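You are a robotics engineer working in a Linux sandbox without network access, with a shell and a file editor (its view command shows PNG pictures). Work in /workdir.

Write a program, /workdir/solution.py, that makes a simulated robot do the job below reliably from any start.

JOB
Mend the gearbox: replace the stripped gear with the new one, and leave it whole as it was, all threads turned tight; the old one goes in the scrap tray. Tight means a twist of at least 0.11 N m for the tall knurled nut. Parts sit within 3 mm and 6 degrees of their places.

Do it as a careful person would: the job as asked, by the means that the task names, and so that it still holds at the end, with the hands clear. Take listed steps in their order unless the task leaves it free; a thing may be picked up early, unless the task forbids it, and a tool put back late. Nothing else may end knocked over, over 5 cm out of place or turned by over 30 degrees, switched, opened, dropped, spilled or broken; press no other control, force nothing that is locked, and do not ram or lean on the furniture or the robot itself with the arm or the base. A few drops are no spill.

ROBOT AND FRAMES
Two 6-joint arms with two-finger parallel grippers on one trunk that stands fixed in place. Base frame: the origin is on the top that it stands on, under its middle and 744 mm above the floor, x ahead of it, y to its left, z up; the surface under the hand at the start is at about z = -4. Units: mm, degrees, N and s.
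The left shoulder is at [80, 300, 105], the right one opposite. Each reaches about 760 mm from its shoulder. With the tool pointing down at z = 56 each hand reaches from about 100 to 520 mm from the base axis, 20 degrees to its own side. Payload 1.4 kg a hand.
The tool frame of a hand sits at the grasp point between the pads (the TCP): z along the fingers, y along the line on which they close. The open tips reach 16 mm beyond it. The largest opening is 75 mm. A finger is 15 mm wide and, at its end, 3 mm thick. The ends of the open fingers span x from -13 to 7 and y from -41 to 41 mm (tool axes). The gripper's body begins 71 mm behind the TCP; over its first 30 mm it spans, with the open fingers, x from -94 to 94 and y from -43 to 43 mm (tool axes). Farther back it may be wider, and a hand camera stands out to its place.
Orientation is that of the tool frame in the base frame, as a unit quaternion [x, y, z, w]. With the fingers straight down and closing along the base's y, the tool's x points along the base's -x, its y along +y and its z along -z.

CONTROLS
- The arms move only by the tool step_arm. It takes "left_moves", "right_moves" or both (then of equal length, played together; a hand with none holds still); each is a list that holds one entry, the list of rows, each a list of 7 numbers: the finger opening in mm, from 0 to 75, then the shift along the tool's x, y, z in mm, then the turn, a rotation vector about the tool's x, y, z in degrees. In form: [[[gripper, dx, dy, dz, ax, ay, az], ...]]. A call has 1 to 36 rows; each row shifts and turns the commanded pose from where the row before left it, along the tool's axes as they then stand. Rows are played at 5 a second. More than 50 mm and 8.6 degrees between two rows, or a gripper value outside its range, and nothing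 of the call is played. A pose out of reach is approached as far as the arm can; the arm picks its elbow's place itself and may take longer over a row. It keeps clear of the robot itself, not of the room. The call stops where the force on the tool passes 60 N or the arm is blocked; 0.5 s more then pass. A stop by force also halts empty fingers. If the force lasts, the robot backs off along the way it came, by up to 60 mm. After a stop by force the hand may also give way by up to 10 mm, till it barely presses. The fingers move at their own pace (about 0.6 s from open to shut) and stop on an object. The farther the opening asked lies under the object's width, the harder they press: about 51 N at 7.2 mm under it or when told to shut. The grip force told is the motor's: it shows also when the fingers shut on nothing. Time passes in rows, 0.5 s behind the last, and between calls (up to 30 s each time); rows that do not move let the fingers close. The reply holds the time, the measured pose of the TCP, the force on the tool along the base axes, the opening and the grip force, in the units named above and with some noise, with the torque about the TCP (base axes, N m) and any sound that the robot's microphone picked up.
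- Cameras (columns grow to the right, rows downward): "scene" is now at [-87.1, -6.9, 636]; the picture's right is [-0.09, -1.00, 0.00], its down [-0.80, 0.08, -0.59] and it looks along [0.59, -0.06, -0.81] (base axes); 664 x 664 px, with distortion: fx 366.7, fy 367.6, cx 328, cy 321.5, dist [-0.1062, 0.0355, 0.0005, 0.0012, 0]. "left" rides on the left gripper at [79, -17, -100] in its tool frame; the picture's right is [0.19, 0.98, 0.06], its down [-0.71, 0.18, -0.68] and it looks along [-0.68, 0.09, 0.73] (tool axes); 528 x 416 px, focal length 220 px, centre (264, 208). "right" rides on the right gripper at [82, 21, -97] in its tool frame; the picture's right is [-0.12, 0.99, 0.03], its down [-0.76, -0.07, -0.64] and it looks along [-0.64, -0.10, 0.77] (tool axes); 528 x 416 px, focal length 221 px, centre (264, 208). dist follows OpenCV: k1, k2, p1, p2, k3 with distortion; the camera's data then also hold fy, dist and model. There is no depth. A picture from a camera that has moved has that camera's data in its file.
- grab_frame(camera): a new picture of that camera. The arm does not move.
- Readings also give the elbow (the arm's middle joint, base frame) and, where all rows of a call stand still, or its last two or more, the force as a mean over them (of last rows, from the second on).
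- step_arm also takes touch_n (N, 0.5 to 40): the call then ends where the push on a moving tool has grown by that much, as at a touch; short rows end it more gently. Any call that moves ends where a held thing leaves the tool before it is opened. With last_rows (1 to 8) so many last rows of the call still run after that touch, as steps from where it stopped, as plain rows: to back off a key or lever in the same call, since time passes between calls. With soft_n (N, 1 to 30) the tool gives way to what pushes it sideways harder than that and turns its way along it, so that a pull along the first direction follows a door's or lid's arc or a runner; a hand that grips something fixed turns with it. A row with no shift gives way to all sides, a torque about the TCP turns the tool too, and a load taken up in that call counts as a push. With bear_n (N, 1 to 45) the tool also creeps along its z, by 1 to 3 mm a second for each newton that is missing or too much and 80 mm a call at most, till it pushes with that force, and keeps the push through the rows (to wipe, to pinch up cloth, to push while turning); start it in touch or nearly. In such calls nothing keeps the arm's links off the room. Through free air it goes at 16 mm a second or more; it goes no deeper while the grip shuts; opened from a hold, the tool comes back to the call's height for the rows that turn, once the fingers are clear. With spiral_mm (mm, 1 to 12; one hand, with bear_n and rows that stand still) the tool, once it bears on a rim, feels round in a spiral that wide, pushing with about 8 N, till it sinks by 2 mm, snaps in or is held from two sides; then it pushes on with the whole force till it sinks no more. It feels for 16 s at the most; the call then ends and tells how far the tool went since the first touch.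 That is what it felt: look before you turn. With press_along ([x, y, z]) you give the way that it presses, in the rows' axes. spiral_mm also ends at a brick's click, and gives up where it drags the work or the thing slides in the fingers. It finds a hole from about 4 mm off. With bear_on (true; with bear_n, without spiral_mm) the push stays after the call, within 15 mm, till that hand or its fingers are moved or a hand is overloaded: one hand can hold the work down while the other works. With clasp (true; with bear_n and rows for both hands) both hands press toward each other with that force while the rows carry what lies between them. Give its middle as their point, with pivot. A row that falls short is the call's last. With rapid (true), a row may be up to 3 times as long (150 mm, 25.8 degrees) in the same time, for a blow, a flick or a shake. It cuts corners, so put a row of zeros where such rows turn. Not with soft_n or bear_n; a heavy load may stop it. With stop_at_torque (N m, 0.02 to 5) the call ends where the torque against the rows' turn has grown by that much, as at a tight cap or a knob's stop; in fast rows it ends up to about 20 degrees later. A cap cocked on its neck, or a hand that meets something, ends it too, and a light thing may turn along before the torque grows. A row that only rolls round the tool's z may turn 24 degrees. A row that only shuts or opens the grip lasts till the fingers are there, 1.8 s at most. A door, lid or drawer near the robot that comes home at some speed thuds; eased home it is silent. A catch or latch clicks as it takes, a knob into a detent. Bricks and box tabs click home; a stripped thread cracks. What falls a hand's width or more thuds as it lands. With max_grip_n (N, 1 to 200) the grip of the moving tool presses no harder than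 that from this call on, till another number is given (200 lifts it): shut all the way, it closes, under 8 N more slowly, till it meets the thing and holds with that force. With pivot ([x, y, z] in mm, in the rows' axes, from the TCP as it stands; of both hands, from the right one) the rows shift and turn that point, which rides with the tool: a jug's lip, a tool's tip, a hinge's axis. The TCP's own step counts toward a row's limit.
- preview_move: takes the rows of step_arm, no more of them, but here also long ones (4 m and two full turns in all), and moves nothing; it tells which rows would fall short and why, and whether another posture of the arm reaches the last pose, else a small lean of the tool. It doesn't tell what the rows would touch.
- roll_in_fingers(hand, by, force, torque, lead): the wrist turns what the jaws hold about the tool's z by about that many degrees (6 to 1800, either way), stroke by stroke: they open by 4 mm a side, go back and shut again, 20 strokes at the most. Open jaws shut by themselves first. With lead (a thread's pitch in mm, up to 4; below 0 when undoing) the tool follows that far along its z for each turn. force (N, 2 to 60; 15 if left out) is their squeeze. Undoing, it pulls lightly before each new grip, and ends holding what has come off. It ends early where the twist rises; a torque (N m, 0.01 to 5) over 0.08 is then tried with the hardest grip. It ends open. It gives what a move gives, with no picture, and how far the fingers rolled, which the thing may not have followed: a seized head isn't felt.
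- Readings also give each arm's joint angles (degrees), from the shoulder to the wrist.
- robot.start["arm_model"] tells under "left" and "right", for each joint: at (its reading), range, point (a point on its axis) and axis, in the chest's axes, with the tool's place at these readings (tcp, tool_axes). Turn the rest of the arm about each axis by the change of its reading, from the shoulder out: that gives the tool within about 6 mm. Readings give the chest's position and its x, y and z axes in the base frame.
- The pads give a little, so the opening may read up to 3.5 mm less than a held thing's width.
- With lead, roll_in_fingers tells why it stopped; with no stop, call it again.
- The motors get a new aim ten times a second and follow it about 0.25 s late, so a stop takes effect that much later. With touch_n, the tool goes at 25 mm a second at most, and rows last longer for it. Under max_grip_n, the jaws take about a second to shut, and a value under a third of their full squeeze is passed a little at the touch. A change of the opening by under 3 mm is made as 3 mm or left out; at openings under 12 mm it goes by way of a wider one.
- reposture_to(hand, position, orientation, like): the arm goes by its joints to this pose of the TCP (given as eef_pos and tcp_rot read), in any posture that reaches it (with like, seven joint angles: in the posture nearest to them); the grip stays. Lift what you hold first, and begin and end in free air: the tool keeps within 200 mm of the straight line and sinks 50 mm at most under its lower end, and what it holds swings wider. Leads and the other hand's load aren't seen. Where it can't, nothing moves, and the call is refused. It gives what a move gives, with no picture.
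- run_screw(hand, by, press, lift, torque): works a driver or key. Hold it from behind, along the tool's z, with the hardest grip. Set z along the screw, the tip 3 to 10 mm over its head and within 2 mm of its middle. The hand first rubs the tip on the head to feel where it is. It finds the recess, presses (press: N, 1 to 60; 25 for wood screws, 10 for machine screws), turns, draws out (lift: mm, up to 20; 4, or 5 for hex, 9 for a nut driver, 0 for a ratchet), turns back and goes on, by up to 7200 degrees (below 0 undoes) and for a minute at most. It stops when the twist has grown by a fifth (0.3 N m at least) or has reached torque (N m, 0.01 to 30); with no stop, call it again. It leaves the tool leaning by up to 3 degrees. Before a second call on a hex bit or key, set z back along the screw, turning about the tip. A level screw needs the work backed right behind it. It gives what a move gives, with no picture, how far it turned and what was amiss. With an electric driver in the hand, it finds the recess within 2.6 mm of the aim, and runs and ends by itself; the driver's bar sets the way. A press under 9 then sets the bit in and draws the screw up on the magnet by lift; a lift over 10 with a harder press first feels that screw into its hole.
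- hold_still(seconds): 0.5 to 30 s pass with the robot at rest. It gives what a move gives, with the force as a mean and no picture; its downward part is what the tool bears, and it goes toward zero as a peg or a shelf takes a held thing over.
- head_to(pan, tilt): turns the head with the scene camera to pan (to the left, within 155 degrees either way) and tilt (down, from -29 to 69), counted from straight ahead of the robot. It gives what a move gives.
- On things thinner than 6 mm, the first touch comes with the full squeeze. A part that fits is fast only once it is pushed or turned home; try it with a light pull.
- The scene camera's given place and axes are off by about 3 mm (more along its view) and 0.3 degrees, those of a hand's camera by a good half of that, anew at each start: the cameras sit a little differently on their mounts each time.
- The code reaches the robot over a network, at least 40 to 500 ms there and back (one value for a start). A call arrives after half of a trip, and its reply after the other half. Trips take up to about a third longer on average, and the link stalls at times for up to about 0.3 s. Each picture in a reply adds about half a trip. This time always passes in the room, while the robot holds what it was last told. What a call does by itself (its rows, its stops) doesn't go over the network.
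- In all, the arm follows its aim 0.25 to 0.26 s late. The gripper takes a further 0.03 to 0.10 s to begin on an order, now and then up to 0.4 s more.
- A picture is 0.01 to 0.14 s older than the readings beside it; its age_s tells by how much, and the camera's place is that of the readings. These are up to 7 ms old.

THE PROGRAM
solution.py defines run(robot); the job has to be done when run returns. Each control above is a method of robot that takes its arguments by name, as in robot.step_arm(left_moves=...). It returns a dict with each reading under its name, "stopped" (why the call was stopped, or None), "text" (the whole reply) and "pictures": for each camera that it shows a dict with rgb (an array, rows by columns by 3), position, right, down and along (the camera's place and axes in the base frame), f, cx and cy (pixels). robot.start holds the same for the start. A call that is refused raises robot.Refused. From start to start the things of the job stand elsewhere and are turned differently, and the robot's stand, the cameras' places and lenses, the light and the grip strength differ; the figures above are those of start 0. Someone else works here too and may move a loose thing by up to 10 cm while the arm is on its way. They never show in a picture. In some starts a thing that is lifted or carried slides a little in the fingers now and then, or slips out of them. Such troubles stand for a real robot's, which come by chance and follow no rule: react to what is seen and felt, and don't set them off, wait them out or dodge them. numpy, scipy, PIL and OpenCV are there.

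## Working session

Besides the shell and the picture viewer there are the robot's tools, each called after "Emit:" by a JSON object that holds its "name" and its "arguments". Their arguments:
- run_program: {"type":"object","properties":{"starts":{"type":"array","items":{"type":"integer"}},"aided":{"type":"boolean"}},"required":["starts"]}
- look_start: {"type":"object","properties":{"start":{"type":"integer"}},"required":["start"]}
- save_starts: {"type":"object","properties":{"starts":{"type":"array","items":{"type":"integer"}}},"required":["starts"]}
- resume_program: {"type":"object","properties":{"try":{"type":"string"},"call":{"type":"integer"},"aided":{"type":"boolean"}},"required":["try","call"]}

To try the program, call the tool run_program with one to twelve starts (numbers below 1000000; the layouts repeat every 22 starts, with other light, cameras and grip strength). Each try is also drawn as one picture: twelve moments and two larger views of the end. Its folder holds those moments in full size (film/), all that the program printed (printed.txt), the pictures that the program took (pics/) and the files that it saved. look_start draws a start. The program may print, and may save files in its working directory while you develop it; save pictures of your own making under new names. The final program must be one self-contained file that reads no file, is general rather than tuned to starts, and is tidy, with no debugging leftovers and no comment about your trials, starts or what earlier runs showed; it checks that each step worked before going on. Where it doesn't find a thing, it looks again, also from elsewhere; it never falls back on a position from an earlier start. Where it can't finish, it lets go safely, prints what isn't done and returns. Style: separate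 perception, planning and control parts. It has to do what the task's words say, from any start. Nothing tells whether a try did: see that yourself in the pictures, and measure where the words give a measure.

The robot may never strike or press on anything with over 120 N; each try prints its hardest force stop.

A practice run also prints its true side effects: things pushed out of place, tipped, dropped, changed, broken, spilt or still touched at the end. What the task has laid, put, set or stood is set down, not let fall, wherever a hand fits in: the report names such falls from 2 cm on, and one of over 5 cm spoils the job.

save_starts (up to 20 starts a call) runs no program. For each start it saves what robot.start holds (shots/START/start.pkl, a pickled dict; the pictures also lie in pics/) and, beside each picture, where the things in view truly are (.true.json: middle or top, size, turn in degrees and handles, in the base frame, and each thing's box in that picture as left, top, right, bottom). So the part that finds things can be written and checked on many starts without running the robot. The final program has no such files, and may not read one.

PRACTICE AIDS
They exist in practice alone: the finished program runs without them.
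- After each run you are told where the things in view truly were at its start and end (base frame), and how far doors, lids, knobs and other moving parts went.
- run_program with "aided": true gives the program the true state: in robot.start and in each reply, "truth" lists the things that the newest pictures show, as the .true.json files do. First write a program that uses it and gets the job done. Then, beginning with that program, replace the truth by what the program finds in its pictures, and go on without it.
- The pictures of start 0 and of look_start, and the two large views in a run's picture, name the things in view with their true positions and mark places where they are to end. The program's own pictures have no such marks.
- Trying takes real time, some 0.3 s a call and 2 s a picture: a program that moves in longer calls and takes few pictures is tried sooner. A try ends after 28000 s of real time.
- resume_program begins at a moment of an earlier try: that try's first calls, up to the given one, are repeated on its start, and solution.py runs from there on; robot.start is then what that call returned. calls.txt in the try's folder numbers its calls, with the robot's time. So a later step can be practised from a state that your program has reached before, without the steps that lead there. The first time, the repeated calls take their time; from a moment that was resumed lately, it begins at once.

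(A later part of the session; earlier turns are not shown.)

```bash
cd /workdir && cat src/75_scout.py src/25_bench.py src/20_models.py
```

```text
# =====================================================================================
# Control: getting about and looking
# =====================================================================================


def head_pictures(link):
    """Pictures of the head's camera: as it stands, then turned to other sides."""
    yield link.picture("scene")
    for pan, tilt in ((0, 60), (30, 55), (-30, 55)):
        link.call("head_to", pan=pan, tilt=tilt)
        yield link.picture("scene")


def survey(link):
    """The bench, as the head's camera finds it."""
    for picture in head_pictures(link):
        gearbox = find_gearbox(picture)
        if gearbox:
            bench = Bench(*gearbox)
            bench.tray = find_tray(picture, bench.table)
            if bench.tray:
                bench.floor_plan = FloorPlan(picture, bench.table, bench.things() + [bench.stand])
                return bench
    raise Trouble("the gearbox or the scrap tray isn't to be seen")


class Scout:
    """Takes one hand at a time over the bench, and keeps what is known of both up to date."""

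    def __init__(self, link, bench, planner):
        self.link, self.bench, self.planner = link, bench, planner
        self.arm = min(link.arms, key=lambda arm: level_distance(arm.chain.base, bench.gearbox.p))
        size = self.arm.estimate.SIZE
        self.arm.estimate.covariance[size, size] = 1.5 ** 2

    def travel(self, goal):
        path = self.planner.route(self.arm, goal)
        if path is None:
            raise Trouble(f"there is no clear way for the {self.arm.side} hand")
        self.arm.follow(path)

    def withdraw(self):
        if np.linalg.norm(self.arm.aim.change_to(self.arm.rest)) > 5:
            self.travel(self.arm.rest)

    def use(self, arm):
        """Make an arm the working one; the first time, find where its hand truly is."""
        if arm is not self.arm:
            self.withdraw()
            self.arm = arm
        top = self.bench.lid.seat(Z * LID_TOP)
        for height in (60, 90, 130):
            if not arm.calibrated:
                for lookout in self.planner.lookouts(arm, top, height, 3):
                    self.travel(lookout)
                    self.look()
                arm.calibrated = arm.fixes >= 3
        if not arm.calibrated:
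            raise Trouble(f"the {arm.side} hand's camera doesn't find the gearbox")

    def look(self):
        """A picture from the working hand, which also corrects the hand's pose."""
        arm = self.arm
        picture = self.link.picture(arm.side)
        arm.take_camera(picture.pose)
        if arm.width > WIDE_OPEN - 3:
            calibrate_mount(picture, arm.estimate, arm.width)
        picture.hands = [Body(fingers(hand.width) + PALM, hand.tool) for hand in self.link.arms]
        arm.fixes += track_gearbox(picture, arm.estimate, arm.joints, self.bench)
        picture.hands = [body.at(hand.tool) for body, hand in zip(picture.hands, self.link.arms)]
        picture.pose = arm.tool @ arm.estimate.mount()
        return picture

    def look_round(self, point, height, count):
        """Pictures of a point from several sides."""
        self.use(self.planner.nearer_arm(point, self.arm))
        pictures = []
        for lookout in self.planner.lookouts(self.arm, point, height, count):
            self.travel(lookout)
            self.arm.grip(WIDE_OPEN)
            pictures.append(self.look())
        return pictures

    def find_tray(self):
        self.withdraw()
        for picture in head_pictures(self.link):
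            tray = find_tray(picture, self.bench.table)
            if tray:
                self.bench.tray = tray
                return
        raise Trouble("the scrap tray isn't to be seen")

    def _hints(self, part):
        """Points near which to look for a part: what the head sees, then all round the gearbox."""
        bench = self.bench
        self.withdraw()
        picture = self.link.picture("scene")
        bench.tray = find_tray(picture, bench.table) or bench.tray
        specks = FloorPlan(picture, bench.table, bench.things() + [bench.stand]).specks(part)
        specks = [speck + 10 * Z for speck in specks if -60 < speck[0] < 600
                  and abs(speck[1]) < SIDEWAYS]
        yield from specks[:2]
        yield bench.lid.seat(Z * LID_TOP)
        yield from specks[2:5]
        yield from bench.gearbox([(-60, -75, 25), (100, 0, 25), (0, 105, 25), (-130, 105, 25),
                                  (-180, -75, 25)])
        yield bench.tray.pose(Z * TRAY_RIM)
        yield from table_grid(130, bench.table + 10, (110, 380), (-130, 140)).reshape(-1, 3)

    def find(self, part):
        """Search for a part, and measure from close by how it lies."""
        for point in self._hints(part):
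            pose = spot_part(self.look_round(point, 85, 3), part, point, 110)
            if pose is not None and self._measure(part, pose):
                return
        raise Trouble(f"the {part.name} isn't to be found")

    def _measure(self, part, pose):
        top = np.r_[part.centre(pose)[:2], part.body(pose).hull[:, 2].max()]
        pictures = self.look_round(top, 35, 3 if tilt_of(pose) < 12 else 5)
        pose, merit = triangulate(pictures, part, pose, doubt_of(2, 2, 4, 4))
        if merit < 0.6:
            return False
        if isinstance(part, Nut):
            pose = with_bore_below(pictures, part, pose)
        elif not part.round and (pose.R @ X) @ (part.pose.R @ X) < 0:
            pose = pose @ upright((0, 0, 0), 180)
        if tilt_of(pose) < 6:
            pose = about(part.centre(pose), np.r_[0, 0, 0, turn_vector(swing(pose.R @ Z, Z))]) @ pose
        height = part.body(pose).hull[:, 2].min() - self.bench.table
        if abs(height) < 7:
            pose = pose.shifted(-Z * height / 2)
        pose = triangulate(pictures, part, pose, doubt_of(1, 0.1, 0.1, 1))[0]
        part.put(SEATED if part.is_on_its_pin(pose) else LOOSE, pose)
        return True

    def confirm(self, part, doubt):
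        """See a part where it is thought to lie, if need be from other sides; returns its pose."""
        seen = Sighting(self.look(), part, part.pose, doubt)
        if seen.good:
            return seen.pose
        pictures = self.look_round(part.centre() + 20 * Z, 35, 3)
        pose, merit = triangulate(pictures, part, part.pose, doubt)
        if merit < 0.5:
            part.lose()
            raise Trouble(f"the {part.name} isn't where it should be")
        return pose

    def check_hold(self, part, slide=3.0):
        """Feel that a part is still held, and see whether it has slid in the fingers."""
        arm = self.arm
        if arm.width < width_in(part, part.place.inv) - 6:
            raise Trouble(f"the {part.name} is no longer between the fingers")
        picture = self.look()
        axes = np.kron(np.eye(2), arm.tool.R)
        doubt = axes @ np.diag([3, 0.3, slide, 0.5, 4, 0.5]) ** 2 @ axes.T
        as_taken = Sighting(picture, part, part.pose, doubt_of(0.1, 0.1, 0.1, 0.1), tries=0)
        seen = Sighting(picture, part, part.pose, doubt)
        if seen.good and seen.agreement > as_taken.agreement + 0.12:
            part.put(HELD, seen.pose, arm)
        return picture
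# =====================================================================================
# What is known of the bench
# =====================================================================================

SEATED, HELD, LOOSE, LOST = "seated", "held", "loose", "lost"


class Part:
    """A part of the gearbox. Lengths are nominal; heights count from its underside."""

    shapes = None
    round = True     # looks the same however it is turned about its own axis
    rests = (0,)     # tilts at which it can lie: upright, the next best, and any others
    topples = 0      # from this tilt or less it falls back on its underside
    radius = 0
    middle = 0       # height of its bulk
    proud = 0        # how far above its seat it stays when it is only slipped on
    tolerance = 0.9  # pixels by which its edges may miss its shapes

    def __init__(self, bench, name, seat, pin):
        self.bench, self.name = bench, name
        self._seat, self._pin = np.array(seat, float), pin
        self.state, self.arm = SEATED, None
        self.place = Pose()  # from its seat if seated, from the tool if held, else from the base

    @property
    def seat(self):
        return self.bench.gearbox @ Pose(p=self._seat * self.bench.scale)

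    @property
    def pin(self):
        """How far it has to rise from its seat to clear its studs or its shaft."""
        return (self._pin - self._seat[2]) * self.bench.scale

    @property
    def anchor(self):
        if self.state == HELD:
            return self.arm.tool
        return self.seat if self.state == SEATED else Pose()

    @property
    def pose(self):
        return self.anchor @ self.place

    def put(self, state, pose, arm=None):
        self.state, self.arm = state, arm
        self.place = self.anchor.inv @ pose

    def lose(self):
        self.put(LOST, self.pose)

    def body(self, pose=None):
        return Body(self.shapes, pose or self.pose, self.bench.scale)

    def centre(self, pose=None):
        return (pose or self.pose)(Z * self.middle * self.bench.scale)

    def resting(self, attitude, spot):
        """Its pose with the bulk over that spot and its lowest point on the spot's level."""
        pose = Pose(attitude)
        lowest = self.body(pose).hull[:, 2].min()
        return pose.shifted(spot - np.r_[self.centre(pose)[:2], lowest])

    def is_on_its_pin(self, pose):
        offset = self.seat.inv @ pose
        return (np.hypot(*offset.p[:2]) < 3.5 and -4 < offset.p[2] < self.proud + 3.5
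                and tilt_of(offset) < 10)

    def handle(self, approach):
        """The point to take it by and its width there, for fingers that point this way."""
        raise NotImplementedError

    def has_colour(self, rgb):
        return True


class Nut(Part):
    shapes, rests, topples = NUT, (0, 90, 180), 20
    radius, middle, proud = NUT_RADIUS, NUT_HEIGHT / 2, THREAD_LENGTH

    def handle(self, approach):
        return Z * (self.middle - approach[2] * (self.middle - PAD)), 2 * NUT_RADIUS


class Lid(Part):
    shapes, round, rests, topples = LID, False, (0, 180, 157), 68
    radius, middle = 60, LID_ROOF / 2

    def handle(self, approach):
        if approach[2] < -0.5:
            return Z * (LID_TOP - PAD), 12
        return np.array([-np.copysign(53, approach[0]), 0, EAR / 2]), 18

    def has_colour(self, rgb):
        return 0.6 * rgb.max() < rgb.min() < 130


class Gear(Part):
    shapes, rests, topples, tolerance = GEAR, (0, 123, 180), 55, 1.4
    radius, middle = GEAR_RADIUS, DISC / 2

    def handle(self, approach):
        if approach[2] < -0.6:
            return Z * (DISC + GEAR_HEIGHT) / 2, 2 * HUB_RADIUS
        return Z * self.middle, 2 * GEAR_RADIUS - 1


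class NewGear(Gear):
    def has_colour(self, rgb):
        return rgb.min() > 0.7 * rgb.max()


class StrippedGear(Gear):
    def has_colour(self, rgb):
        return rgb[2] < 0.8 * rgb[0]


class Bench:
    """The gearbox, its parts and the tray. The gearbox anchors the frame that all poses are in."""

    def __init__(self, gearbox, scale):
        self.gearbox, self.scale = gearbox, scale
        self.table = gearbox.p[2]
        self.stand = Body(STAND)
        self.tray = self.floor_plan = None
        self.nuts = [Nut(self, name, (x, 0, RIM + EAR), STUD_TOP)
                     for name, x in (("outer nut", STUD_X), ("inner nut", -STUD_X))]
        self.lid = Lid(self, "lid", (0, 0, RIM), STUD_TOP)
        self.old_gear = StrippedGear(self, "stripped gear", SHAFT_FOOT, SHAFT_TOP)
        self.new_gear = NewGear(self, "new gear", SHAFT_FOOT, SHAFT_TOP)
        self.new_gear.lose()
        self.parts = [*self.nuts, self.lid, self.old_gear, self.new_gear]

    @property
    def frame(self):
        return Body(FRAME, self.gearbox, self.scale)

    def things(self, without=None):
        """Bodies of all that is known to stand on the table, the gearbox's frame first."""
        parts = [part.body() for part in self.parts
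                 if part.state in (SEATED, LOOSE) and part is not without]
        return [self.frame, *parts] + ([self.tray] if self.tray else [])

    def load_of(self, arm):
        return next((part for part in self.parts if part.arm is arm), None)

    def in_tray(self, part):
        below = np.r_[part.centre()[:2], self.table + TRAY_FLOOR / 2]
        return (part.state == LOOSE and self.tray.distance(below) < 0
                and part.body().hull[:, 2].min() < self.table + TRAY_RIM / 2)
# =====================================================================================
# Shapes of the things, in mm at their nominal size
# =====================================================================================
# Gearbox frame: origin on the table midway between the studs, x away from the motor, z up.
# A part's frame has its origin in the middle of its underside.

BOARD_TOP, RIM = 18.5, 69.0
STUD_X, STUD_TOP, THREAD_LENGTH, PITCH = 48.0, 83.4, 4.3, 0.8
SHAFT_FOOT, SHAFT_TOP = np.array([-11.0, -3.0, 58.2]), 75.8
MOTOR_AXIS = (0, 20.6, 60.1)
EAR, LID_ROOF, LID_TOP = 3.2, 17.4, 28.4
NUT_RADIUS, NUT_HEIGHT = 7.9, 27.2
GEAR_RADIUS, DISC, HUB_RADIUS, GEAR_HEIGHT = 18.3, 8.3, 7.8, 24.0
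TRAY_FLOOR, TRAY_RIM = 4.0, 25.0

FRAME = [
    Block((-180.6, 65.15), (-40.1, 70), (1.2, BOARD_TOP), spacing=4),
    *(ring((x, y, BOARD_TOP + 0.5), 3.15, 10) for x in (-171.4, 55.9) for y in (-30.9, 60.7)),
    Round(MOTOR_AXIS, [(-170, 42.2), (-110, 42.2)], 0, [(-154, 42.5), (-133.9, 42.5)], 3),
    Round(MOTOR_AXIS, [(-180, 30), (-170, 41.2), (-110, 41.2), (-90, 25)], 0, sharp=False),
    Block((-215, -37), (14, 27), (54, 66), sharp=False),
    Block((-95, 25), (-10, 27), (BOARD_TOP, 45), sharp=False),
    Block((-36.9, 36.9), (-29.9, 29.9), (41.35, RIM), solid=False), rectangle(34.15, 27.15, RIM),
    Block((-36.7, 36.7), (-29.7, 29.7), (41.5, 58), sharp=False),
    *(Block((s * 34.5, s * 36.7), (-29.7, 29.7), (58, RIM - 0.2), sharp=False) for s in (-1, 1)),
    *(Block((-36.7, 36.7), (s * 27.5, s * 29.7), (58, RIM - 0.2), sharp=False) for s in (-1, 1)),
    *(Block((s * 36, s * 56.6), (-8.6, 8.6), (56.6, RIM - 0.1)) for s in (-1, 1)),
    *(Round((s * STUD_X, 0, 0), [(RIM, 2.47), (STUD_TOP, 2.47)]) for s in (-1, 1)),
    Round(SHAFT_FOOT * [1, 1, 0], [(59.3, 2.46), (SHAFT_TOP, 2.46)])]
LID = [
    Block((-37, 37), (-29.95, 29.95), (0, LID_ROOF)),
    Block((-59.2, 59.2), (-8.85, 8.85), (0, EAR)),
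    Block((-15.5, 15.5), (-5.05, 5.05), (LID_ROOF, LID_TOP)),
    *(ring((s * STUD_X, 0, EAR), 3.4, 10) for s in (-1, 1))]
NUT = [Round((0, 0, 0), [(0, NUT_RADIUS), (NUT_HEIGHT, NUT_RADIUS)], spacing=1.2)]
GEAR = [
    Round((0, 0, 0), [(0, GEAR_RADIUS), (DISC, GEAR_RADIUS)], spacing=2.5),
    Round((0, 0, 0), [(DISC, HUB_RADIUS), (GEAR_HEIGHT, HUB_RADIUS)], spacing=1.5),
    *(ring((0, 0, z), 2.8) for z in (0, GEAR_HEIGHT))]


def tray_shapes(length, width):
    a, b = length / 2, width / 2
    return [Block((-a, a), (-b, b), (0, TRAY_FLOOR)),
            *(Block((s * (a - 6), s * a), (-b, b), (0, TRAY_RIM)) for s in (-1, 1)),
            *(Block((-a, a), (s * (b - 6), s * b), (0, TRAY_RIM)) for s in (-1, 1))]


# The robot's mast, and the plates and turrets of its arms, in the base frame.
STAND = [
    Round((10, 0, 0), [(-10, 57), (70, 45)]),
    Block((-30, 42), (-34, 34), (70, 560), ((-190, -135), (-25, 25))),
    *(Block((14, 104), (s * 186, s * 412), (-10, 4)) for s in (-1, 1)),
    *(Round((65, s * 300, 0), [(0, 55), (150, 60)]) for s in (-1, 1))]

# The hand, in the tool's frame.
TIP, PAD = 15.0, 4.0  # the fingertips along z, and how far behind them a part is held
PALM = [Block((-94, 35), (-48, 48), (-130, -66), sharp=False),
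        Block((-94, 0), (-85, 85), (-90, -64), sharp=False)]
CAMERA_AND_WRIST = [Block((35, 102), (-45, 45), (-130, -76)),
                    Block((-112, -5), (-36, 36), (-290, -130))]


@lru_cache(maxsize=64)
def fingers(opening):
    shapes = []
    for side in (-1, 1):
        def ys(inner, outer):
            return side * (opening / 2 + inner), side * (opening / 2 + outer)
        shapes += [
            Block((-33.3, 5.8), ys(0.8, 8.45), (-18, 14), ((-6.2, 5.45), ys(0.05, 2.85)),
                  spacing=1.5),
            Block((-60, 14), ys(0, 30), (-66, -17), ((-33, 8), ys(0.3, 9)), sharp=False)]
    return shapes
```

```bash
cd /workdir && cat src/50_kinematics.py src/45_parts.py src/55_tracking.py dev/debug.py dev/lib.py dev/ed.py
```

```text
# =====================================================================================
# Kinematics, and where the hands truly are
# =====================================================================================


class Chain:
    """The arm as its motors know it."""

    USED = [0, 1, 3, 4, 5, 6]

    def __init__(self, model, chest):
        self.rest = np.array(model["at"])[self.USED]
        self.low, self.high = np.array(model["range"])[self.USED].T
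        self.points = chest(np.array(model["point"])[self.USED])
        self.axes = unit(np.array(model["axis"])[self.USED]) @ chest.R.T
        axes = Rotation.from_matrix(np.array(model["tool_axes"]).T).as_matrix()
        self.tool = chest @ Pose(axes, model["tcp"])

    @property
    def base(self):
        return self.points[0]

    def forward(self, joints):
        """The tool's pose, and a point and the direction of each joint's axis."""
        moved, points, axes = Pose(), [], []
        for point, axis, angle in zip(self.points, self.axes, joints - self.rest):
            points.append(moved(point))
            axes.append(moved.R @ axis)
            R = turn(axis * angle)
            moved = moved @ Pose(R, point - R @ point)
        return moved @ self.tool, np.array(points), np.array(axes)

    def slopes(self, joints):
        """The tool's pose, and its change for a degree of each joint."""
        tool, points, axes = self.forward(joints)
        return tool, np.vstack([np.radians(np.cross(axes, tool.p - points)).T, axes.T])

    def inverse(self, goal, joints=None):
        """Joint angles for a pose, whatever their ranges; None if there are none."""
        if joints is None:
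            joints = self.rest.copy()
            swivel = heading(goal.p - self.base) - heading(self.tool.p - self.base)
            joints[0] += wrap(swivel) * self.axes[0, 2]
            tool, _, axes = self.forward(joints)
            joints[5] += heading(tool.R.T @ goal.R @ X) * (axes[5] @ tool.R @ Z)
        balance = np.array([1, 1, 1, 3.5, 3.5, 3.5])
        for _ in range(25):
            tool, slopes = self.slopes(joints)
            error, slopes = tool.change_to(goal) * balance, slopes * balance[:, None]
            if np.abs(error).max() < 0.02:
                return np.r_[joints[:5], wrap(joints[5])]
            step = np.linalg.solve(slopes.T @ slopes + 0.003 * np.eye(6), slopes.T @ error)
            joints = joints + step * min(1, 25 / np.abs(step).max())
        return None

    def room(self, joints):
        """Degrees left to the nearest end of a range, or to a nearly straight elbow."""
        if joints is None:
            return -90.0
        return float(min((joints - self.low).min(), (self.high - joints).min(), joints[2] - 22))


class HandEstimate:
    """A Kalman filter for what lies between a hand's readings and its true pose."""

    OFFSET, BASE, MOUNT, SAG, PLAY, SIZE = (
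        slice(0, 6), slice(6, 9), slice(9, 15), slice(15, 21), slice(21, 27), 27)
    PLAY_DEGREES = np.array([0.08, 0.06, 0.05, 0.07, 0.09, 0.08])
    BACKLASH = np.array([0.13, 0, 0, 0, 0, 0])  # degrees by which a link trails its motor

    def __init__(self, chain, mount):
        self.chain, self.given_mount = chain, mount
        self.state, self.slack = np.zeros(28), np.zeros(6)
        self.state[self.SAG] = [0, 0.08, 0.03, 0.25, 0.07, 0]
        self.covariance = np.diag(np.r_[[2.5] * 6, [9] * 3, [1.7] * 3, [0.17] * 3,
                                        0, 0.06, 0.05, 0.1, 0.08, 0, self.PLAY_DEGREES, 0] ** 2)

    def joint_errors(self, joints, state):
        tool, points, axes = self.chain.forward(joints)
        levers = np.einsum("ij,ij->i", np.cross(tool(-120 * Z) - points, -Z), axes) / 100
        return state[self.OFFSET] + state[self.PLAY] + state[self.SAG] * levers + self.slack

    def true_tool(self, joints, state=None):
        state = self.state if state is None else state
        tool = self.chain.forward(joints + self.joint_errors(joints, state))[0]
        return tool.shifted(state[self.BASE])

    def mount(self, state=None):
        """The camera's pose in the tool's frame."""
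        state = self.state if state is None else state
        return about(np.zeros(3), state[self.MOUNT]) @ self.given_mount

    def joints_for(self, tool, near=None):
        """The joint readings at which the tool truly has this pose."""
        joints = self.chain.inverse(tool.shifted(-self.state[self.BASE]), near)
        if joints is None:
            return None
        return joints - self.joint_errors(joints - self.state[self.OFFSET], self.state)

    def moved(self, travel):
        """A joint that has turned may rest anywhere in its play, and other postures err otherwise."""
        self.slack = np.clip(self.slack - travel, -self.BACKLASH, self.BACKLASH)
        travel, keep, growth = np.abs(travel), np.ones(28), np.zeros(28)
        keep[self.PLAY] = np.exp(-travel / 0.3 - 0.05)
        growth[self.PLAY] = self.PLAY_DEGREES ** 2 * (1 - keep[self.PLAY] ** 2)
        growth[self.BASE] = 0.04 ** 2 * travel[:5].max()
        growth[self.OFFSET] = 0.01 ** 2 * travel[:5].max()
        self.state *= keep
        self.covariance = self.covariance * np.outer(keep, keep) + np.diag(growth)

    def linearise(self, function, state):
        value = function(state)
        return value, np.array([(function(state + way) - value) * 100
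                                for way in np.eye(28) * 0.01]).T

    def doubt(self, function):
        slopes = self.linearise(function, self.state)[1]
        return slopes @ self.covariance @ slopes.T

    def observe(self, error_of, noise):
        """Take in a measurement: error_of(state) is zero for the true state, up to the noise."""
        state = self.state
        for _ in range(3):
            error, slopes = self.linearise(error_of, state)
            gain = np.linalg.solve(slopes @ self.covariance @ slopes.T + noise,
                                   slopes @ self.covariance).T
            before, state = state, self.state - gain @ (error + slopes @ (self.state - state))
            if np.abs(state - before).max() < 0.5:
                break
        rest = np.eye(28) - gain @ slopes
        self.state = state
        self.covariance = rest @ self.covariance @ rest.T + gain @ noise @ gain.T
# =====================================================================================
# Perception: the parts
# =====================================================================================


def doubt_of(level_mm, height_mm, tilt_degrees, yaw_degrees):
    return np.diag([level_mm, level_mm, height_mm, tilt_degrees, tilt_degrees, yaw_degrees]) ** 2.0


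VIEW_DOUBT = doubt_of(0.6, 0.6, 0.4, 0.4)  # between the pictures of one hand


class Sighting:
    """A part's pose as one picture shows it, from a guess with some doubt about its bulk."""

    def __init__(self, picture, part, guess, doubt, tries=450):
        screens = part.bench.things(part) + picture.hands

        def outline_at(moved):
            return Outline(picture, [part.body(moved @ guess)], screens, 0.6)

        pivot = part.centre(guess)
        spread = np.linalg.cholesky(doubt + 1e-6 * np.eye(6))
        motion, self.outline, covariance = locate(picture, outline_at, pivot, spread, tries)
        self.pose = about(pivot, motion) @ guess
        self.doubt = covariance
        self.shown = len(self.outline) >= 30
        self.agreement = self.outline.agreement(part.tolerance) * min(1, len(self.outline) / 40)
        self.good = self.shown and self.agreement > 0.55 and self._coloured(picture, part, screens)

    def _coloured(self, picture, part, screens):
        centre = part.centre(self.pose)
        points = centre + 0.65 * (part.body(self.pose).hull - centre)
        points = points[picture.shows(picture.project(points))]
        for body in screens:
            points = points[~body.hides(picture.pose.p, points, 0.6)]
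        colours = picture.sample(picture.project(points), picture.rgb)
        return len(points) < 8 or part.has_colour(np.median(colours, 0).astype(float))


def triangulate(pictures, part, pose, doubt):
    """A part's pose from several pictures, and how well they all bear it out, from 0 to 1."""
    for picture in pictures:
        seen = Sighting(picture, part, pose, doubt)
        if seen.good:
            pose, doubt = seen.pose, seen.doubt + np.minimum(VIEW_DOUBT, np.abs(doubt))
    checks = [Sighting(picture, part, pose, VIEW_DOUBT, tries=0) for picture in pictures]
    if sum(seen.good for seen in checks) < 2:
        return pose, 0.0
    return pose, float(np.mean([seen.agreement for seen in checks if seen.shown]))


def resting_attitudes(part):
    def yaws(tilt):
        if part.round and tilt % 180 == 0:
            return [0]
        return range(0, 180, 10) if tilt % 90 == 0 else range(0, 360, 20)
    return [turn(Z * yaw) @ turn(X * tilt) for tilt in part.rests for yaw in yaws(tilt)]


def guess_poses(picture, part, around, radius):
    """Poses at which a part may lie near a point, as far as the edges of one picture tell."""
    bench, eye = part.bench, picture.pose.p
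    pixels = np.mgrid[6:picture.size[0] - 6:3, 6:picture.size[1] - 6:3].reshape(2, -1).T
    ground = picture.on_level(pixels, bench.table)
    share = np.min([body.entry(eye, ground) for body in bench.things(part)], 0)
    ground = eye + (ground - eye) * share[:, None]
    ground = ground[(level_distance(ground, around) < radius)
                    & (bench.floor_plan.from_strange(ground) > -25)]
    for body in picture.hands:
        ground = ground[~body.hides(eye, ground, 2)]
    pivot, body = part.centre(Pose()), part.body(Pose())

    def places_for(attitude):
        rise = -((body.hull - pivot) @ attitude[2]).min()
        return ground + (eye - ground) * rise / (eye[2] - ground[:, 2:])

    return scan(picture, body, resting_attitudes(part), pivot, places_for, 2, 9)


def spot_part(pictures, part, around, radius):
    """The pose of a part near a point, where several pictures agree on one; else None."""
    bench, found = part.bench, [(0.6, None)]
    others = bench.things(part)
    if level_distance(part.seat.p, around) < radius:
        pose, merit = triangulate(pictures, part, part.seat, doubt_of(1, 4, 2, 1))
        found.append((merit + 0.1, pose))
    for index, picture in enumerate(pictures):
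        for guess in guess_poses(picture, part, around, radius):
            apart = min(body.gap_to(part.body(guess), 5) for body in others) > 4
            doubt = doubt_of(3, 2, 2, 8) if apart else doubt_of(4, 6, 10, 8)
            if Sighting(picture, part, guess, doubt).good:
                pose, merit = triangulate(pictures[index:] + pictures[:index], part, guess, doubt)
                if min(body.distance(part.centre(pose)) for body in others[1:] + [bench.stand]) > 0:
                    found.append((merit - 0.08 * (not apart), pose))
    return max(found, key=lambda entry: entry[0])[1]


def with_bore_below(pictures, nut, pose):
    """A nut's pose, turned end for end if its dark bore shows at what was taken for its top."""
    evidence = 0.0
    spokes = np.array([level(angle) for angle in range(0, 360, 45)])
    for picture in pictures:
        for height, sign in ((0, 1), (NUT_HEIGHT, -1)):
            points = pose((Z * height + spokes * np.array([0.8, 5.2])[:, None, None]) * nut.bench.scale)
            facing = -sign * (pose.R @ Z) @ unit(picture.pose.p - points[0, 0])
            hidden = any(body.hides(picture.pose.p, points[0]).any()
                         for body in nut.bench.things(nut) + picture.hands)
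            if facing > 0.3 and not hidden:
                middle, rim = np.median(picture.sample(picture.project(points)).mean(2), 1)
                evidence += sign * facing * (min(1 - middle / rim, 0.16) - 0.06)
    if evidence >= 0:
        return pose
    return pose @ about(nut.centre(Pose()), np.r_[0, 0, 0, 180 * X])


def shows_tray(picture, bench, screens):
    """Whether the tray's floor is red all over, as far as it shows where it is thought to be."""
    corners = bench.tray.shapes[0].hull[:8]
    spread = np.mgrid[-1:1:9j, -1:1:9j].reshape(2, -1).T * (corners[:, :2].max(0) - 22)
    points = bench.tray.pose(np.c_[spread, np.full(len(spread), TRAY_FLOOR + 2)])
    points = points[picture.shows(picture.project(points))]
    for body in screens + picture.hands:
        points = points[~body.hides(picture.pose.p, points, 3)]
    colours = picture.sample(picture.project(points), picture.rgb).astype(float)
    return len(points) > 10 and np.mean(colours[:, 0] > 1.3 * colours[:, 1]) > 0.9
# =====================================================================================
# Perception: what a hand's camera tells of the hand
# =====================================================================================


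def calibrate_mount(picture, estimate, opening):
    """Correct the camera's place on the hand by the fingers, which have to be wide open."""
    picture.pose = mount = estimate.mount()
    body, pivot = Body(fingers(opening) + PALM), np.zeros(3)
    motion, outline, doubt = locate(picture, lambda moved: Outline(picture, [body.at(moved)]),
                                    pivot, np.diag([2, 2, 2, 0.05, 0.05, 0.05]), 600, slack=2)
    if outline.agreement() > 0.4:
        seen = mount.inv @ about(pivot, motion)
        estimate.observe(lambda state: Pose().change_to(estimate.mount(state) @ seen),
                         doubt + doubt_of(0.2, 0.2, 9, 9))


def track_gearbox(picture, estimate, joints, bench):
    """Correct the hand's pose, and the gearbox's size, by where the picture shows the gearbox."""
    tool, mount, origin = estimate.true_tool(joints), estimate.mount(), bench.gearbox.p
    picture.pose = tool @ mount
    marks = [bench.frame] + ([bench.lid.body()] if bench.lid.state == SEATED else [])
    screens = picture.hands + [part.body() for part in bench.parts if part.state != LOST
                               and (part is not bench.lid or part.state != SEATED)]

    def apparent_tool(state):
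        camera = estimate.true_tool(joints, state) @ estimate.mount(state)
        size = 1 + state[estimate.SIZE] / 100
        return Pose(camera.R, origin + (camera.p - origin) / size) @ mount.inv

    def outline_at(moved):
        return Outline(picture, [body.at(moved @ body.pose) for body in marks], screens)

    if len(outline_at(Pose())) < 100:
        return False
    doubt = estimate.doubt(lambda state: tool.change_to(apparent_tool(state)))
    spread = np.linalg.cholesky(doubt + doubt_of(1, 1, 0.3, 0.3))
    motion, outline, doubt = locate(picture, outline_at, tool.p, spread, 1500, slack=4)
    if outline.agreement() < 0.5:
        return False
    seen = about(tool.p, motion).inv @ tool
    estimate.observe(lambda state: seen.change_to(apparent_tool(state)),
                     2 * doubt + doubt_of(0.12, 0.12, 0.06, 0.06))
    bench.scale *= 1 + estimate.state[estimate.SIZE] / 100
    estimate.state[estimate.SIZE] = 0
    return True


# ---------------- debugging layer ----------------
import pickle,time,builtins,traceback
_f=open('log.txt','w');_t0=time.time()
np.set_printoptions(precision=1,suppress=True,linewidth=200)
class D: n=0;truth=None;views=[];bench=None;clock=0;tag='';depth=0;G=None;F=None;link=None;hist=[]
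def log(*a): builtins.print('%4d %4.0fs'%(D.n,D.clock),' '*D.depth,*a,file=_f,flush=True)
def print(*a): builtins.print(*a);log('!!',*a)
_call=Link.call
def call(self,name,**k):
    if D.link is None:
        D.link=self;t=self.robot.start.get('truth')
        if t:
            g=lambda n:[x for x in t if x['name']==n]
            l=g('gearbox lid')[0];c=np.mean([x['centre'] for x in [l]+g('tall knurled nut')],0);c[2]=g('scrap tray')[0]['foot_top_z'][0]
            D.G=upright(c,l['yaw']);log('true scale',l['size'][0]/118)
    r=_call(self,name,**k);D.n+=1;D.clock=r.get('clock',D.clock)
    if r.get('truth'):D.truth=r['truth']
    D.hist.append((D.n,D.tag,[(a.joints,a.target,a.width,a.torque) for a in self.arms]))
    if name=='step_arm':
        for l in r['text'].splitlines():
            if not l.startswith(('left_','right_','clock','chest','head','left joints','right joints')):log('  >',l[:200])
    return r
Link.call=call
def tell(part):
    b=part.bench;h={Nut:NUT_HEIGHT/2,Lid:LID_TOP/2}.get(type(part),GEAR_HEIGHT/2)
    c=b.gearbox.inv(part.pose(Z*h*b.scale));s=f'{part.name} {part.state} {c} tilt {tilt_of(part.pose):.0f}'
    if D.G is not None:
        key={'outer nut':'nut','inner nut':'nut'}.get(part.name,part.name)
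        T=[x for x in D.truth or [] if key in x['name'] and 'centre' in x]
        if T:
            x=min(T,key=lambda x:np.linalg.norm(D.G.inv(x['centre'])-c));s+=f" | true-est {D.G.inv(x['centre'])-c} tilt {x.get('tilt')}"
    return s
def wrap_(cls,name,after=None):
    f=getattr(cls,name)
    def g(self,*a,**k):
        parts=[x for x in a if isinstance(x,Part)];t=time.process_time()
        if not after: log(name,*[p.name for p in parts])
        old=D.tag;D.tag=name+' '+' '.join(p.name for p in parts);D.depth+=1
        try: r=f(self,*a,**k)
        finally: D.depth-=1;D.tag=old
        if after: log(name,after(self,r,*a),'cpu %.1f'%(time.process_time()-t) if time.process_time()-t>1 else '')
        return r
    setattr(cls,name,g)
for n in('take_off','scrap','fit','tighten','park','recover'):wrap_(Mechanic,n)
for n in('take','_stand','unscrew','_let_go'):wrap_(Mechanic,n,lambda s,r,p,*a:tell(p)+f' w {s.arm.width}')
for n in('find','_measure','check_hold'):wrap_(Scout,n,lambda s,r,p,*a:tell(p)+(f' place {p.place.p}' if p.state==HELD else ''))
wrap_(Scout,'confirm',lambda s,r,p,*a:f'{p.name} moved {p.pose.change_to(r)}')
wrap_(Scout,'look_round',lambda s,r,p,*a:f'{p} {len(r)}')
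wrap_(Arm,'lower',lambda s,r,*a:'%.1f'%r)
wrap_(Planner,'grasp',lambda s,r,p,*a:r and f'{r[0].side} lean {lean_of(r[1]):.0f} world {lean_of(p.pose@r[1]):.0f} roll {roll_of(r[0],p.pose@r[1]):.0f} at {p.pose.p}')
wrap_(Planner,'parking',lambda s,r,arm,p,g,*a:r and f'{r.p} tilt {tilt_of(r):.0f} roll {roll_of(arm,r@g):.0f}')
wrap_(Planner,'stance',lambda s,r,*a:r and f'{r[0].side} {len(r[1])} lean {lean_of(r[1][0]):.0f}')
_look=Scout.look
def look(self):
    a=self.arm;q0=a.joints;st0=a.estimate.state.copy();f0=a.fixes;pic=_look(self);T0=a.estimate.true_tool(a.joints,st0);drift=a.chain.forward(q0)[0].change_to(a.chain.forward(a.joints)[0])[:3];b=D.bench=self.bench;P=lambda p:(p.R,p.p)
    log('look',len(D.views),a.side,'fix' if a.fixes>f0 else 'NOFIX',T0.change_to(a.tool),'s %.3f'%b.scale,'drift',drift)
    pic.index=len(D.views)
    D.views.append(dict(rgb=cv2.imencode('.png',pic.rgb)[1],f=pic.focal[0],cam=P(pic.pose),hands=[(P(h.tool),h.width) for h in self.link.arms],side=a.side,G=P(b.gearbox),s=b.scale,n=D.n,truth=D.truth,tag=D.tag,
       parts=[(p.state,P(p.pose)) for p in b.parts],tray=(P(b.tray.pose),b.tray.shapes[0].hull[:8].max(0)[:2]*2),sight=[],q=a.joints,state=a.estimate.state.copy(),fix=a.fixes>f0,hist=len(D.hist),mount=P(a.estimate.given_mount)))
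    return pic
Scout.look=look
_si=Sighting.__init__
def si(self,picture,part,guess,doubt,tries=450):
    _si(self,picture,part,guess,doubt,tries)
    if not D.tag.startswith(('find','_measure')):
        log('  sight',part.name,len(self.outline),'%.2f'%self.agreement,self.good,guess.change_to(self.pose))
        D.views[picture.index]['sight'].append((part.name,(guess.R,guess.p),doubt,(self.pose.R,self.pose.p)))
Sighting.__init__=si
_run=run
def run(robot):
    try:_run(robot)
    except Exception: log(traceback.format_exc());raise
    finally:
        log('real %.0f cpu %.0f'%(time.time()-_t0,time.process_time()));pickle.dump(D.views,open('views.pkl','wb'));pickle.dump(D.hist,open('hist.pkl','wb'))
import glob,pickle,sys,json,os
for f in sorted(glob.glob('/workdir/src/[0-8]*.py')): exec(compile(open(f).read(),f,'exec'))
sys.path.insert(0,'/workdir/dev')
from grid import grid
np.set_printoptions(precision=2,suppress=True,linewidth=200)
def draw(pic,outs,sc=2,box=None,gamma=.8,txt=None):
    x0,y0,x1,y1=box or (0,0,*pic.size)
    x0=max(0,int(x0));y0=max(0,int(y0));x1=int(x1);y1=int(y1)
    im=cv2.resize(pic.rgb[y0:y1,x0:x1,::-1],None,fx=sc,fy=sc,interpolation=cv2.INTER_CUBIC)
    im=(255*(im/255.)**gamma).astype(np.uint8)
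    for o in outs:
        m=np.abs(o.misfit(o.pixels))
        for p,w,e in zip(o.pixels,o.weight,m):
            c=(0,255,0) if w>0 and e<.8 else (0,0,255)
            q=((p-[x0,y0]+.5)*sc-.5)
            cv2.circle(im,(int(q[0]*16),int(q[1]*16)),12 if sc>1 else 4,c,-1,cv2.LINE_AA,4)
    if txt: cv2.putText(im,txt,(3,14),0,.45,(0,255,255),1)
    return im
def mkpic(rgb,f,R,p):
    return Picture(dict(rgb=rgb,f=f,cx=264,cy=208,right=R[:,0],down=R[:,1],along=R[:,2],position=p))
def views(run):
    return pickle.load(open(glob.glob(f'/workdir/runs/{run}/views.pkl')[0],'rb'))
_fp={}
def scene(v,run=None):
    pic=mkpic(cv2.imdecode(v['rgb'],1),v['f'],*v['cam'])
    pic.hands=[Body(fingers(w)+PALM,Pose(*p)) for p,w in v['hands']]
    b=Bench(Pose(*v['G']),v['s']);b.tray=Body(tray_shapes(*v['tray'][1]),Pose(*v['tray'][0]))
    class A: tool=Pose(*v['hands'][v['side']=='right'][0])
    for p,(st,po) in zip(b.parts,v['parts']): p.put(st,Pose(*po),A if st==HELD else None)
    if run:
        if run not in _fp:
            j=json.load(open(f'/workdir/runs/{run}/pics/000_scene.json'));j['rgb']=cv2.imread(f'/workdir/runs/{run}/pics/000_scene.png')[...,::-1]
            b0=Bench(b.gearbox,b.scale);b0.tray=b.tray
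            _fp[run]=FloorPlan(Picture(j),b.table,b0.things()+[b.stand])
        b.floor_plan=_fp[run]
    return pic,b
def part_of(b,name): return [p for p in b.parts if p.name==name][0]
def arms_for(run,i):
    V=views(run);st=int(run.split('start')[1]);s=pickle.load(open(f'/workdir/shots/{st if st<40 else st%22}/start.pkl','rb'))
    arms=[Arm(None,side,s) for side in('left','right')]
    for a in arms:
        for v in V[:i+1]:
            if v['side']==a.side: a.estimate.state=v['state'].copy();a.estimate.given_mount=Pose(*v['mount']);a.joints=a.target=v['q'];a.calibrated=True
        if V[i]['side']!=a.side: a.joints=a.target=a._rest
    return arms
def ed(name,*pairs):
    import glob
    p=glob.glob(f'/workdir/src/{name}*')[0] if '/' not in name else name;s=open(p).read()
    for a,b in zip(pairs[::2],pairs[1::2]):
        if isinstance(a,tuple):
            i=s.index(a[0]);j=s.index(a[1],i+1) if a[1] else len(s);s=s[:i]+b+s[j:]
        else:
            assert s.count(a)==1,(s.count(a),a);s=s.replace(a,b)
    open(p,'w').write(s)
```

```bash
cd /workdir/runs && for s in 32 24 30; do echo "=== $s"; grep -n -m3 -B6 -A2 "out of reach" 014_start$s/log.txt | cut -c1-260 | head -40; done
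```

```text
=== 32
66- 193  320s   _stand stripped gear loose [165.9  61.4  14.6] tilt 0 | true-est [0.8 0.7 0.4] tilt 0 w 26.6 
67- 193  320s  fit new gear
68- 198  331s     look 15 left fix [-0.1  0.8 -0.9 -0.   0.1  0. ] s 0.925 drift [-0.2  0.5  0.2]
69- 200  337s     look 16 left fix [ 0.1  0.4 -0.4  0.3 -0.  -0.3] s 0.925 drift [-0.1  0.6 -0.1]
70- 202  341s     look 17 left NOFIX [ 0. -0.  0. -0. -0. -0.] s 0.925 drift [0.7 0.2 0.2]
71- 202  341s    look_round [ 16.  136.4   5. ] 3 cpu 1.1
72: 203  346s        > left hand out of reach, approached as far as the arm can: row 2 (row 2: the arm would meet the robot's body; short by 16.0 mm and 0.0 degrees)
73: 203  346s  !! Trouble: the left hand stopped: out of reach.
74- 203  346s  recover
75- 205  348s  fit new gear
76- 210  364s     look 18 left fix [ 0.2  0.1  0.2 -0.2 -0.1  0.1] s 0.925 drift [-0.1  0.4  0. ]
77- 212  369s     look 19 left fix [ 0.1  0.8 -0.3  0.3 -0.  -0.2] s 0.925 drift [ 0.3  0.4 -0.2]
78- 214  373s     look 20 left NOFIX [ 0. -0.  0. -0. -0. -0.] s 0.925 drift [ 0.4  0.8 -0.1]
79- 214  373s    look_round [ 16.1 136.5   5. ] 3 cpu 1.1
80: 215  378s        > left hand out of reach, approached as far as the arm can: row 2 (row 2: the arm would meet the robot's body; short by 15.0 mm and 0.0 degrees)
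81- 215  378s  !! Trouble: the left hand stopped: out of reach.
82- 215  378s  recover
=== 24
62- 277  491s    _let_go stripped gear loose [211.5  89.3  15.5] tilt 0 | true-est [ 0.7 -0.8 -0.5] tilt 0 w 28.2 
63- 278  491s     look 14 left fix [ 1.2  0.3 -0.2  0.  -0.   0. ] s 0.963 drift [-0.5 -0.3  0.2]
64- 278  491s       sight stripped gear 133 0.87 True [ 1.6  1.2  0.   0.   0.  -0. ]
65- 278  491s    confirm stripped gear moved [ 1.6  1.2  0.   0.   0.  -0. ] 
66- 278  491s   _stand stripped gear loose [210.5  91.   15.5] tilt 0 | true-est [ 1.7 -2.5 -0.5] tilt 0 w 28.2 
67- 278  491s  fit new gear
68: 279  494s      > left hand out of reach, approached as far as the arm can: row 7 (row 7: the arm would meet the other arm; short by 6.0 mm and 0.0 degrees)
69: 279  494s  !! Trouble: the left hand stopped: out of reach.
70- 279  494s  recover
71: 281  496s     > left hand out of reach, approached as far as the arm can: row 1 (row 1: the arm would meet the other arm; short by 4.0 mm and 0.0 degrees)
72- 281  496s  !! Trouble: the left hand stopped: out of reach.
73- 281  496s  recover
=== 30
51- 183  296s     confirm lid moved [ 0.4  0.   0.3  0.   0.  -0.1] 
52- 183  296s    _stand lid loose [ -36.4 -114.3   14.2] tilt 0 | true-est [-0.5  0.8  0.8] tilt 0 w 24.7 
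53- 183  296s  scrap stripped gear
54- 183  296s    grasp left lean 16 world 16 roll -77 at [245.3  23.   51.3] 
55- 185  299s    look 12 left fix [-0.2 -0.9 -0.3 -0.2 -0.   0.1] s 0.968 drift [ 0.2  0.3 -0.1]
56- 193  309s   take stripped gear held [-10.1  -2.6  96.8] tilt 0 | true-est [0.6 0.2 0.2] tilt 0 w 14.2 
57: 194  313s     > left hand out of reach, approached as far as the arm can: row 13 (row 13: the arm would meet the other arm; short by 13.0 mm and 3.0 degrees)
58: 194  313s  !! Trouble: the left hand stopped: out of reach.
59- 194  313s  recover
60: 196  315s     > left hand out of reach, approached as far as the arm can: row 1 (row 1: the arm would meet the other arm; short by 4.0 mm and 0.0 degrees)
61- 196  315s  !! Trouble: the left hand stopped: out of reach.
62- 196  315s  recover
```

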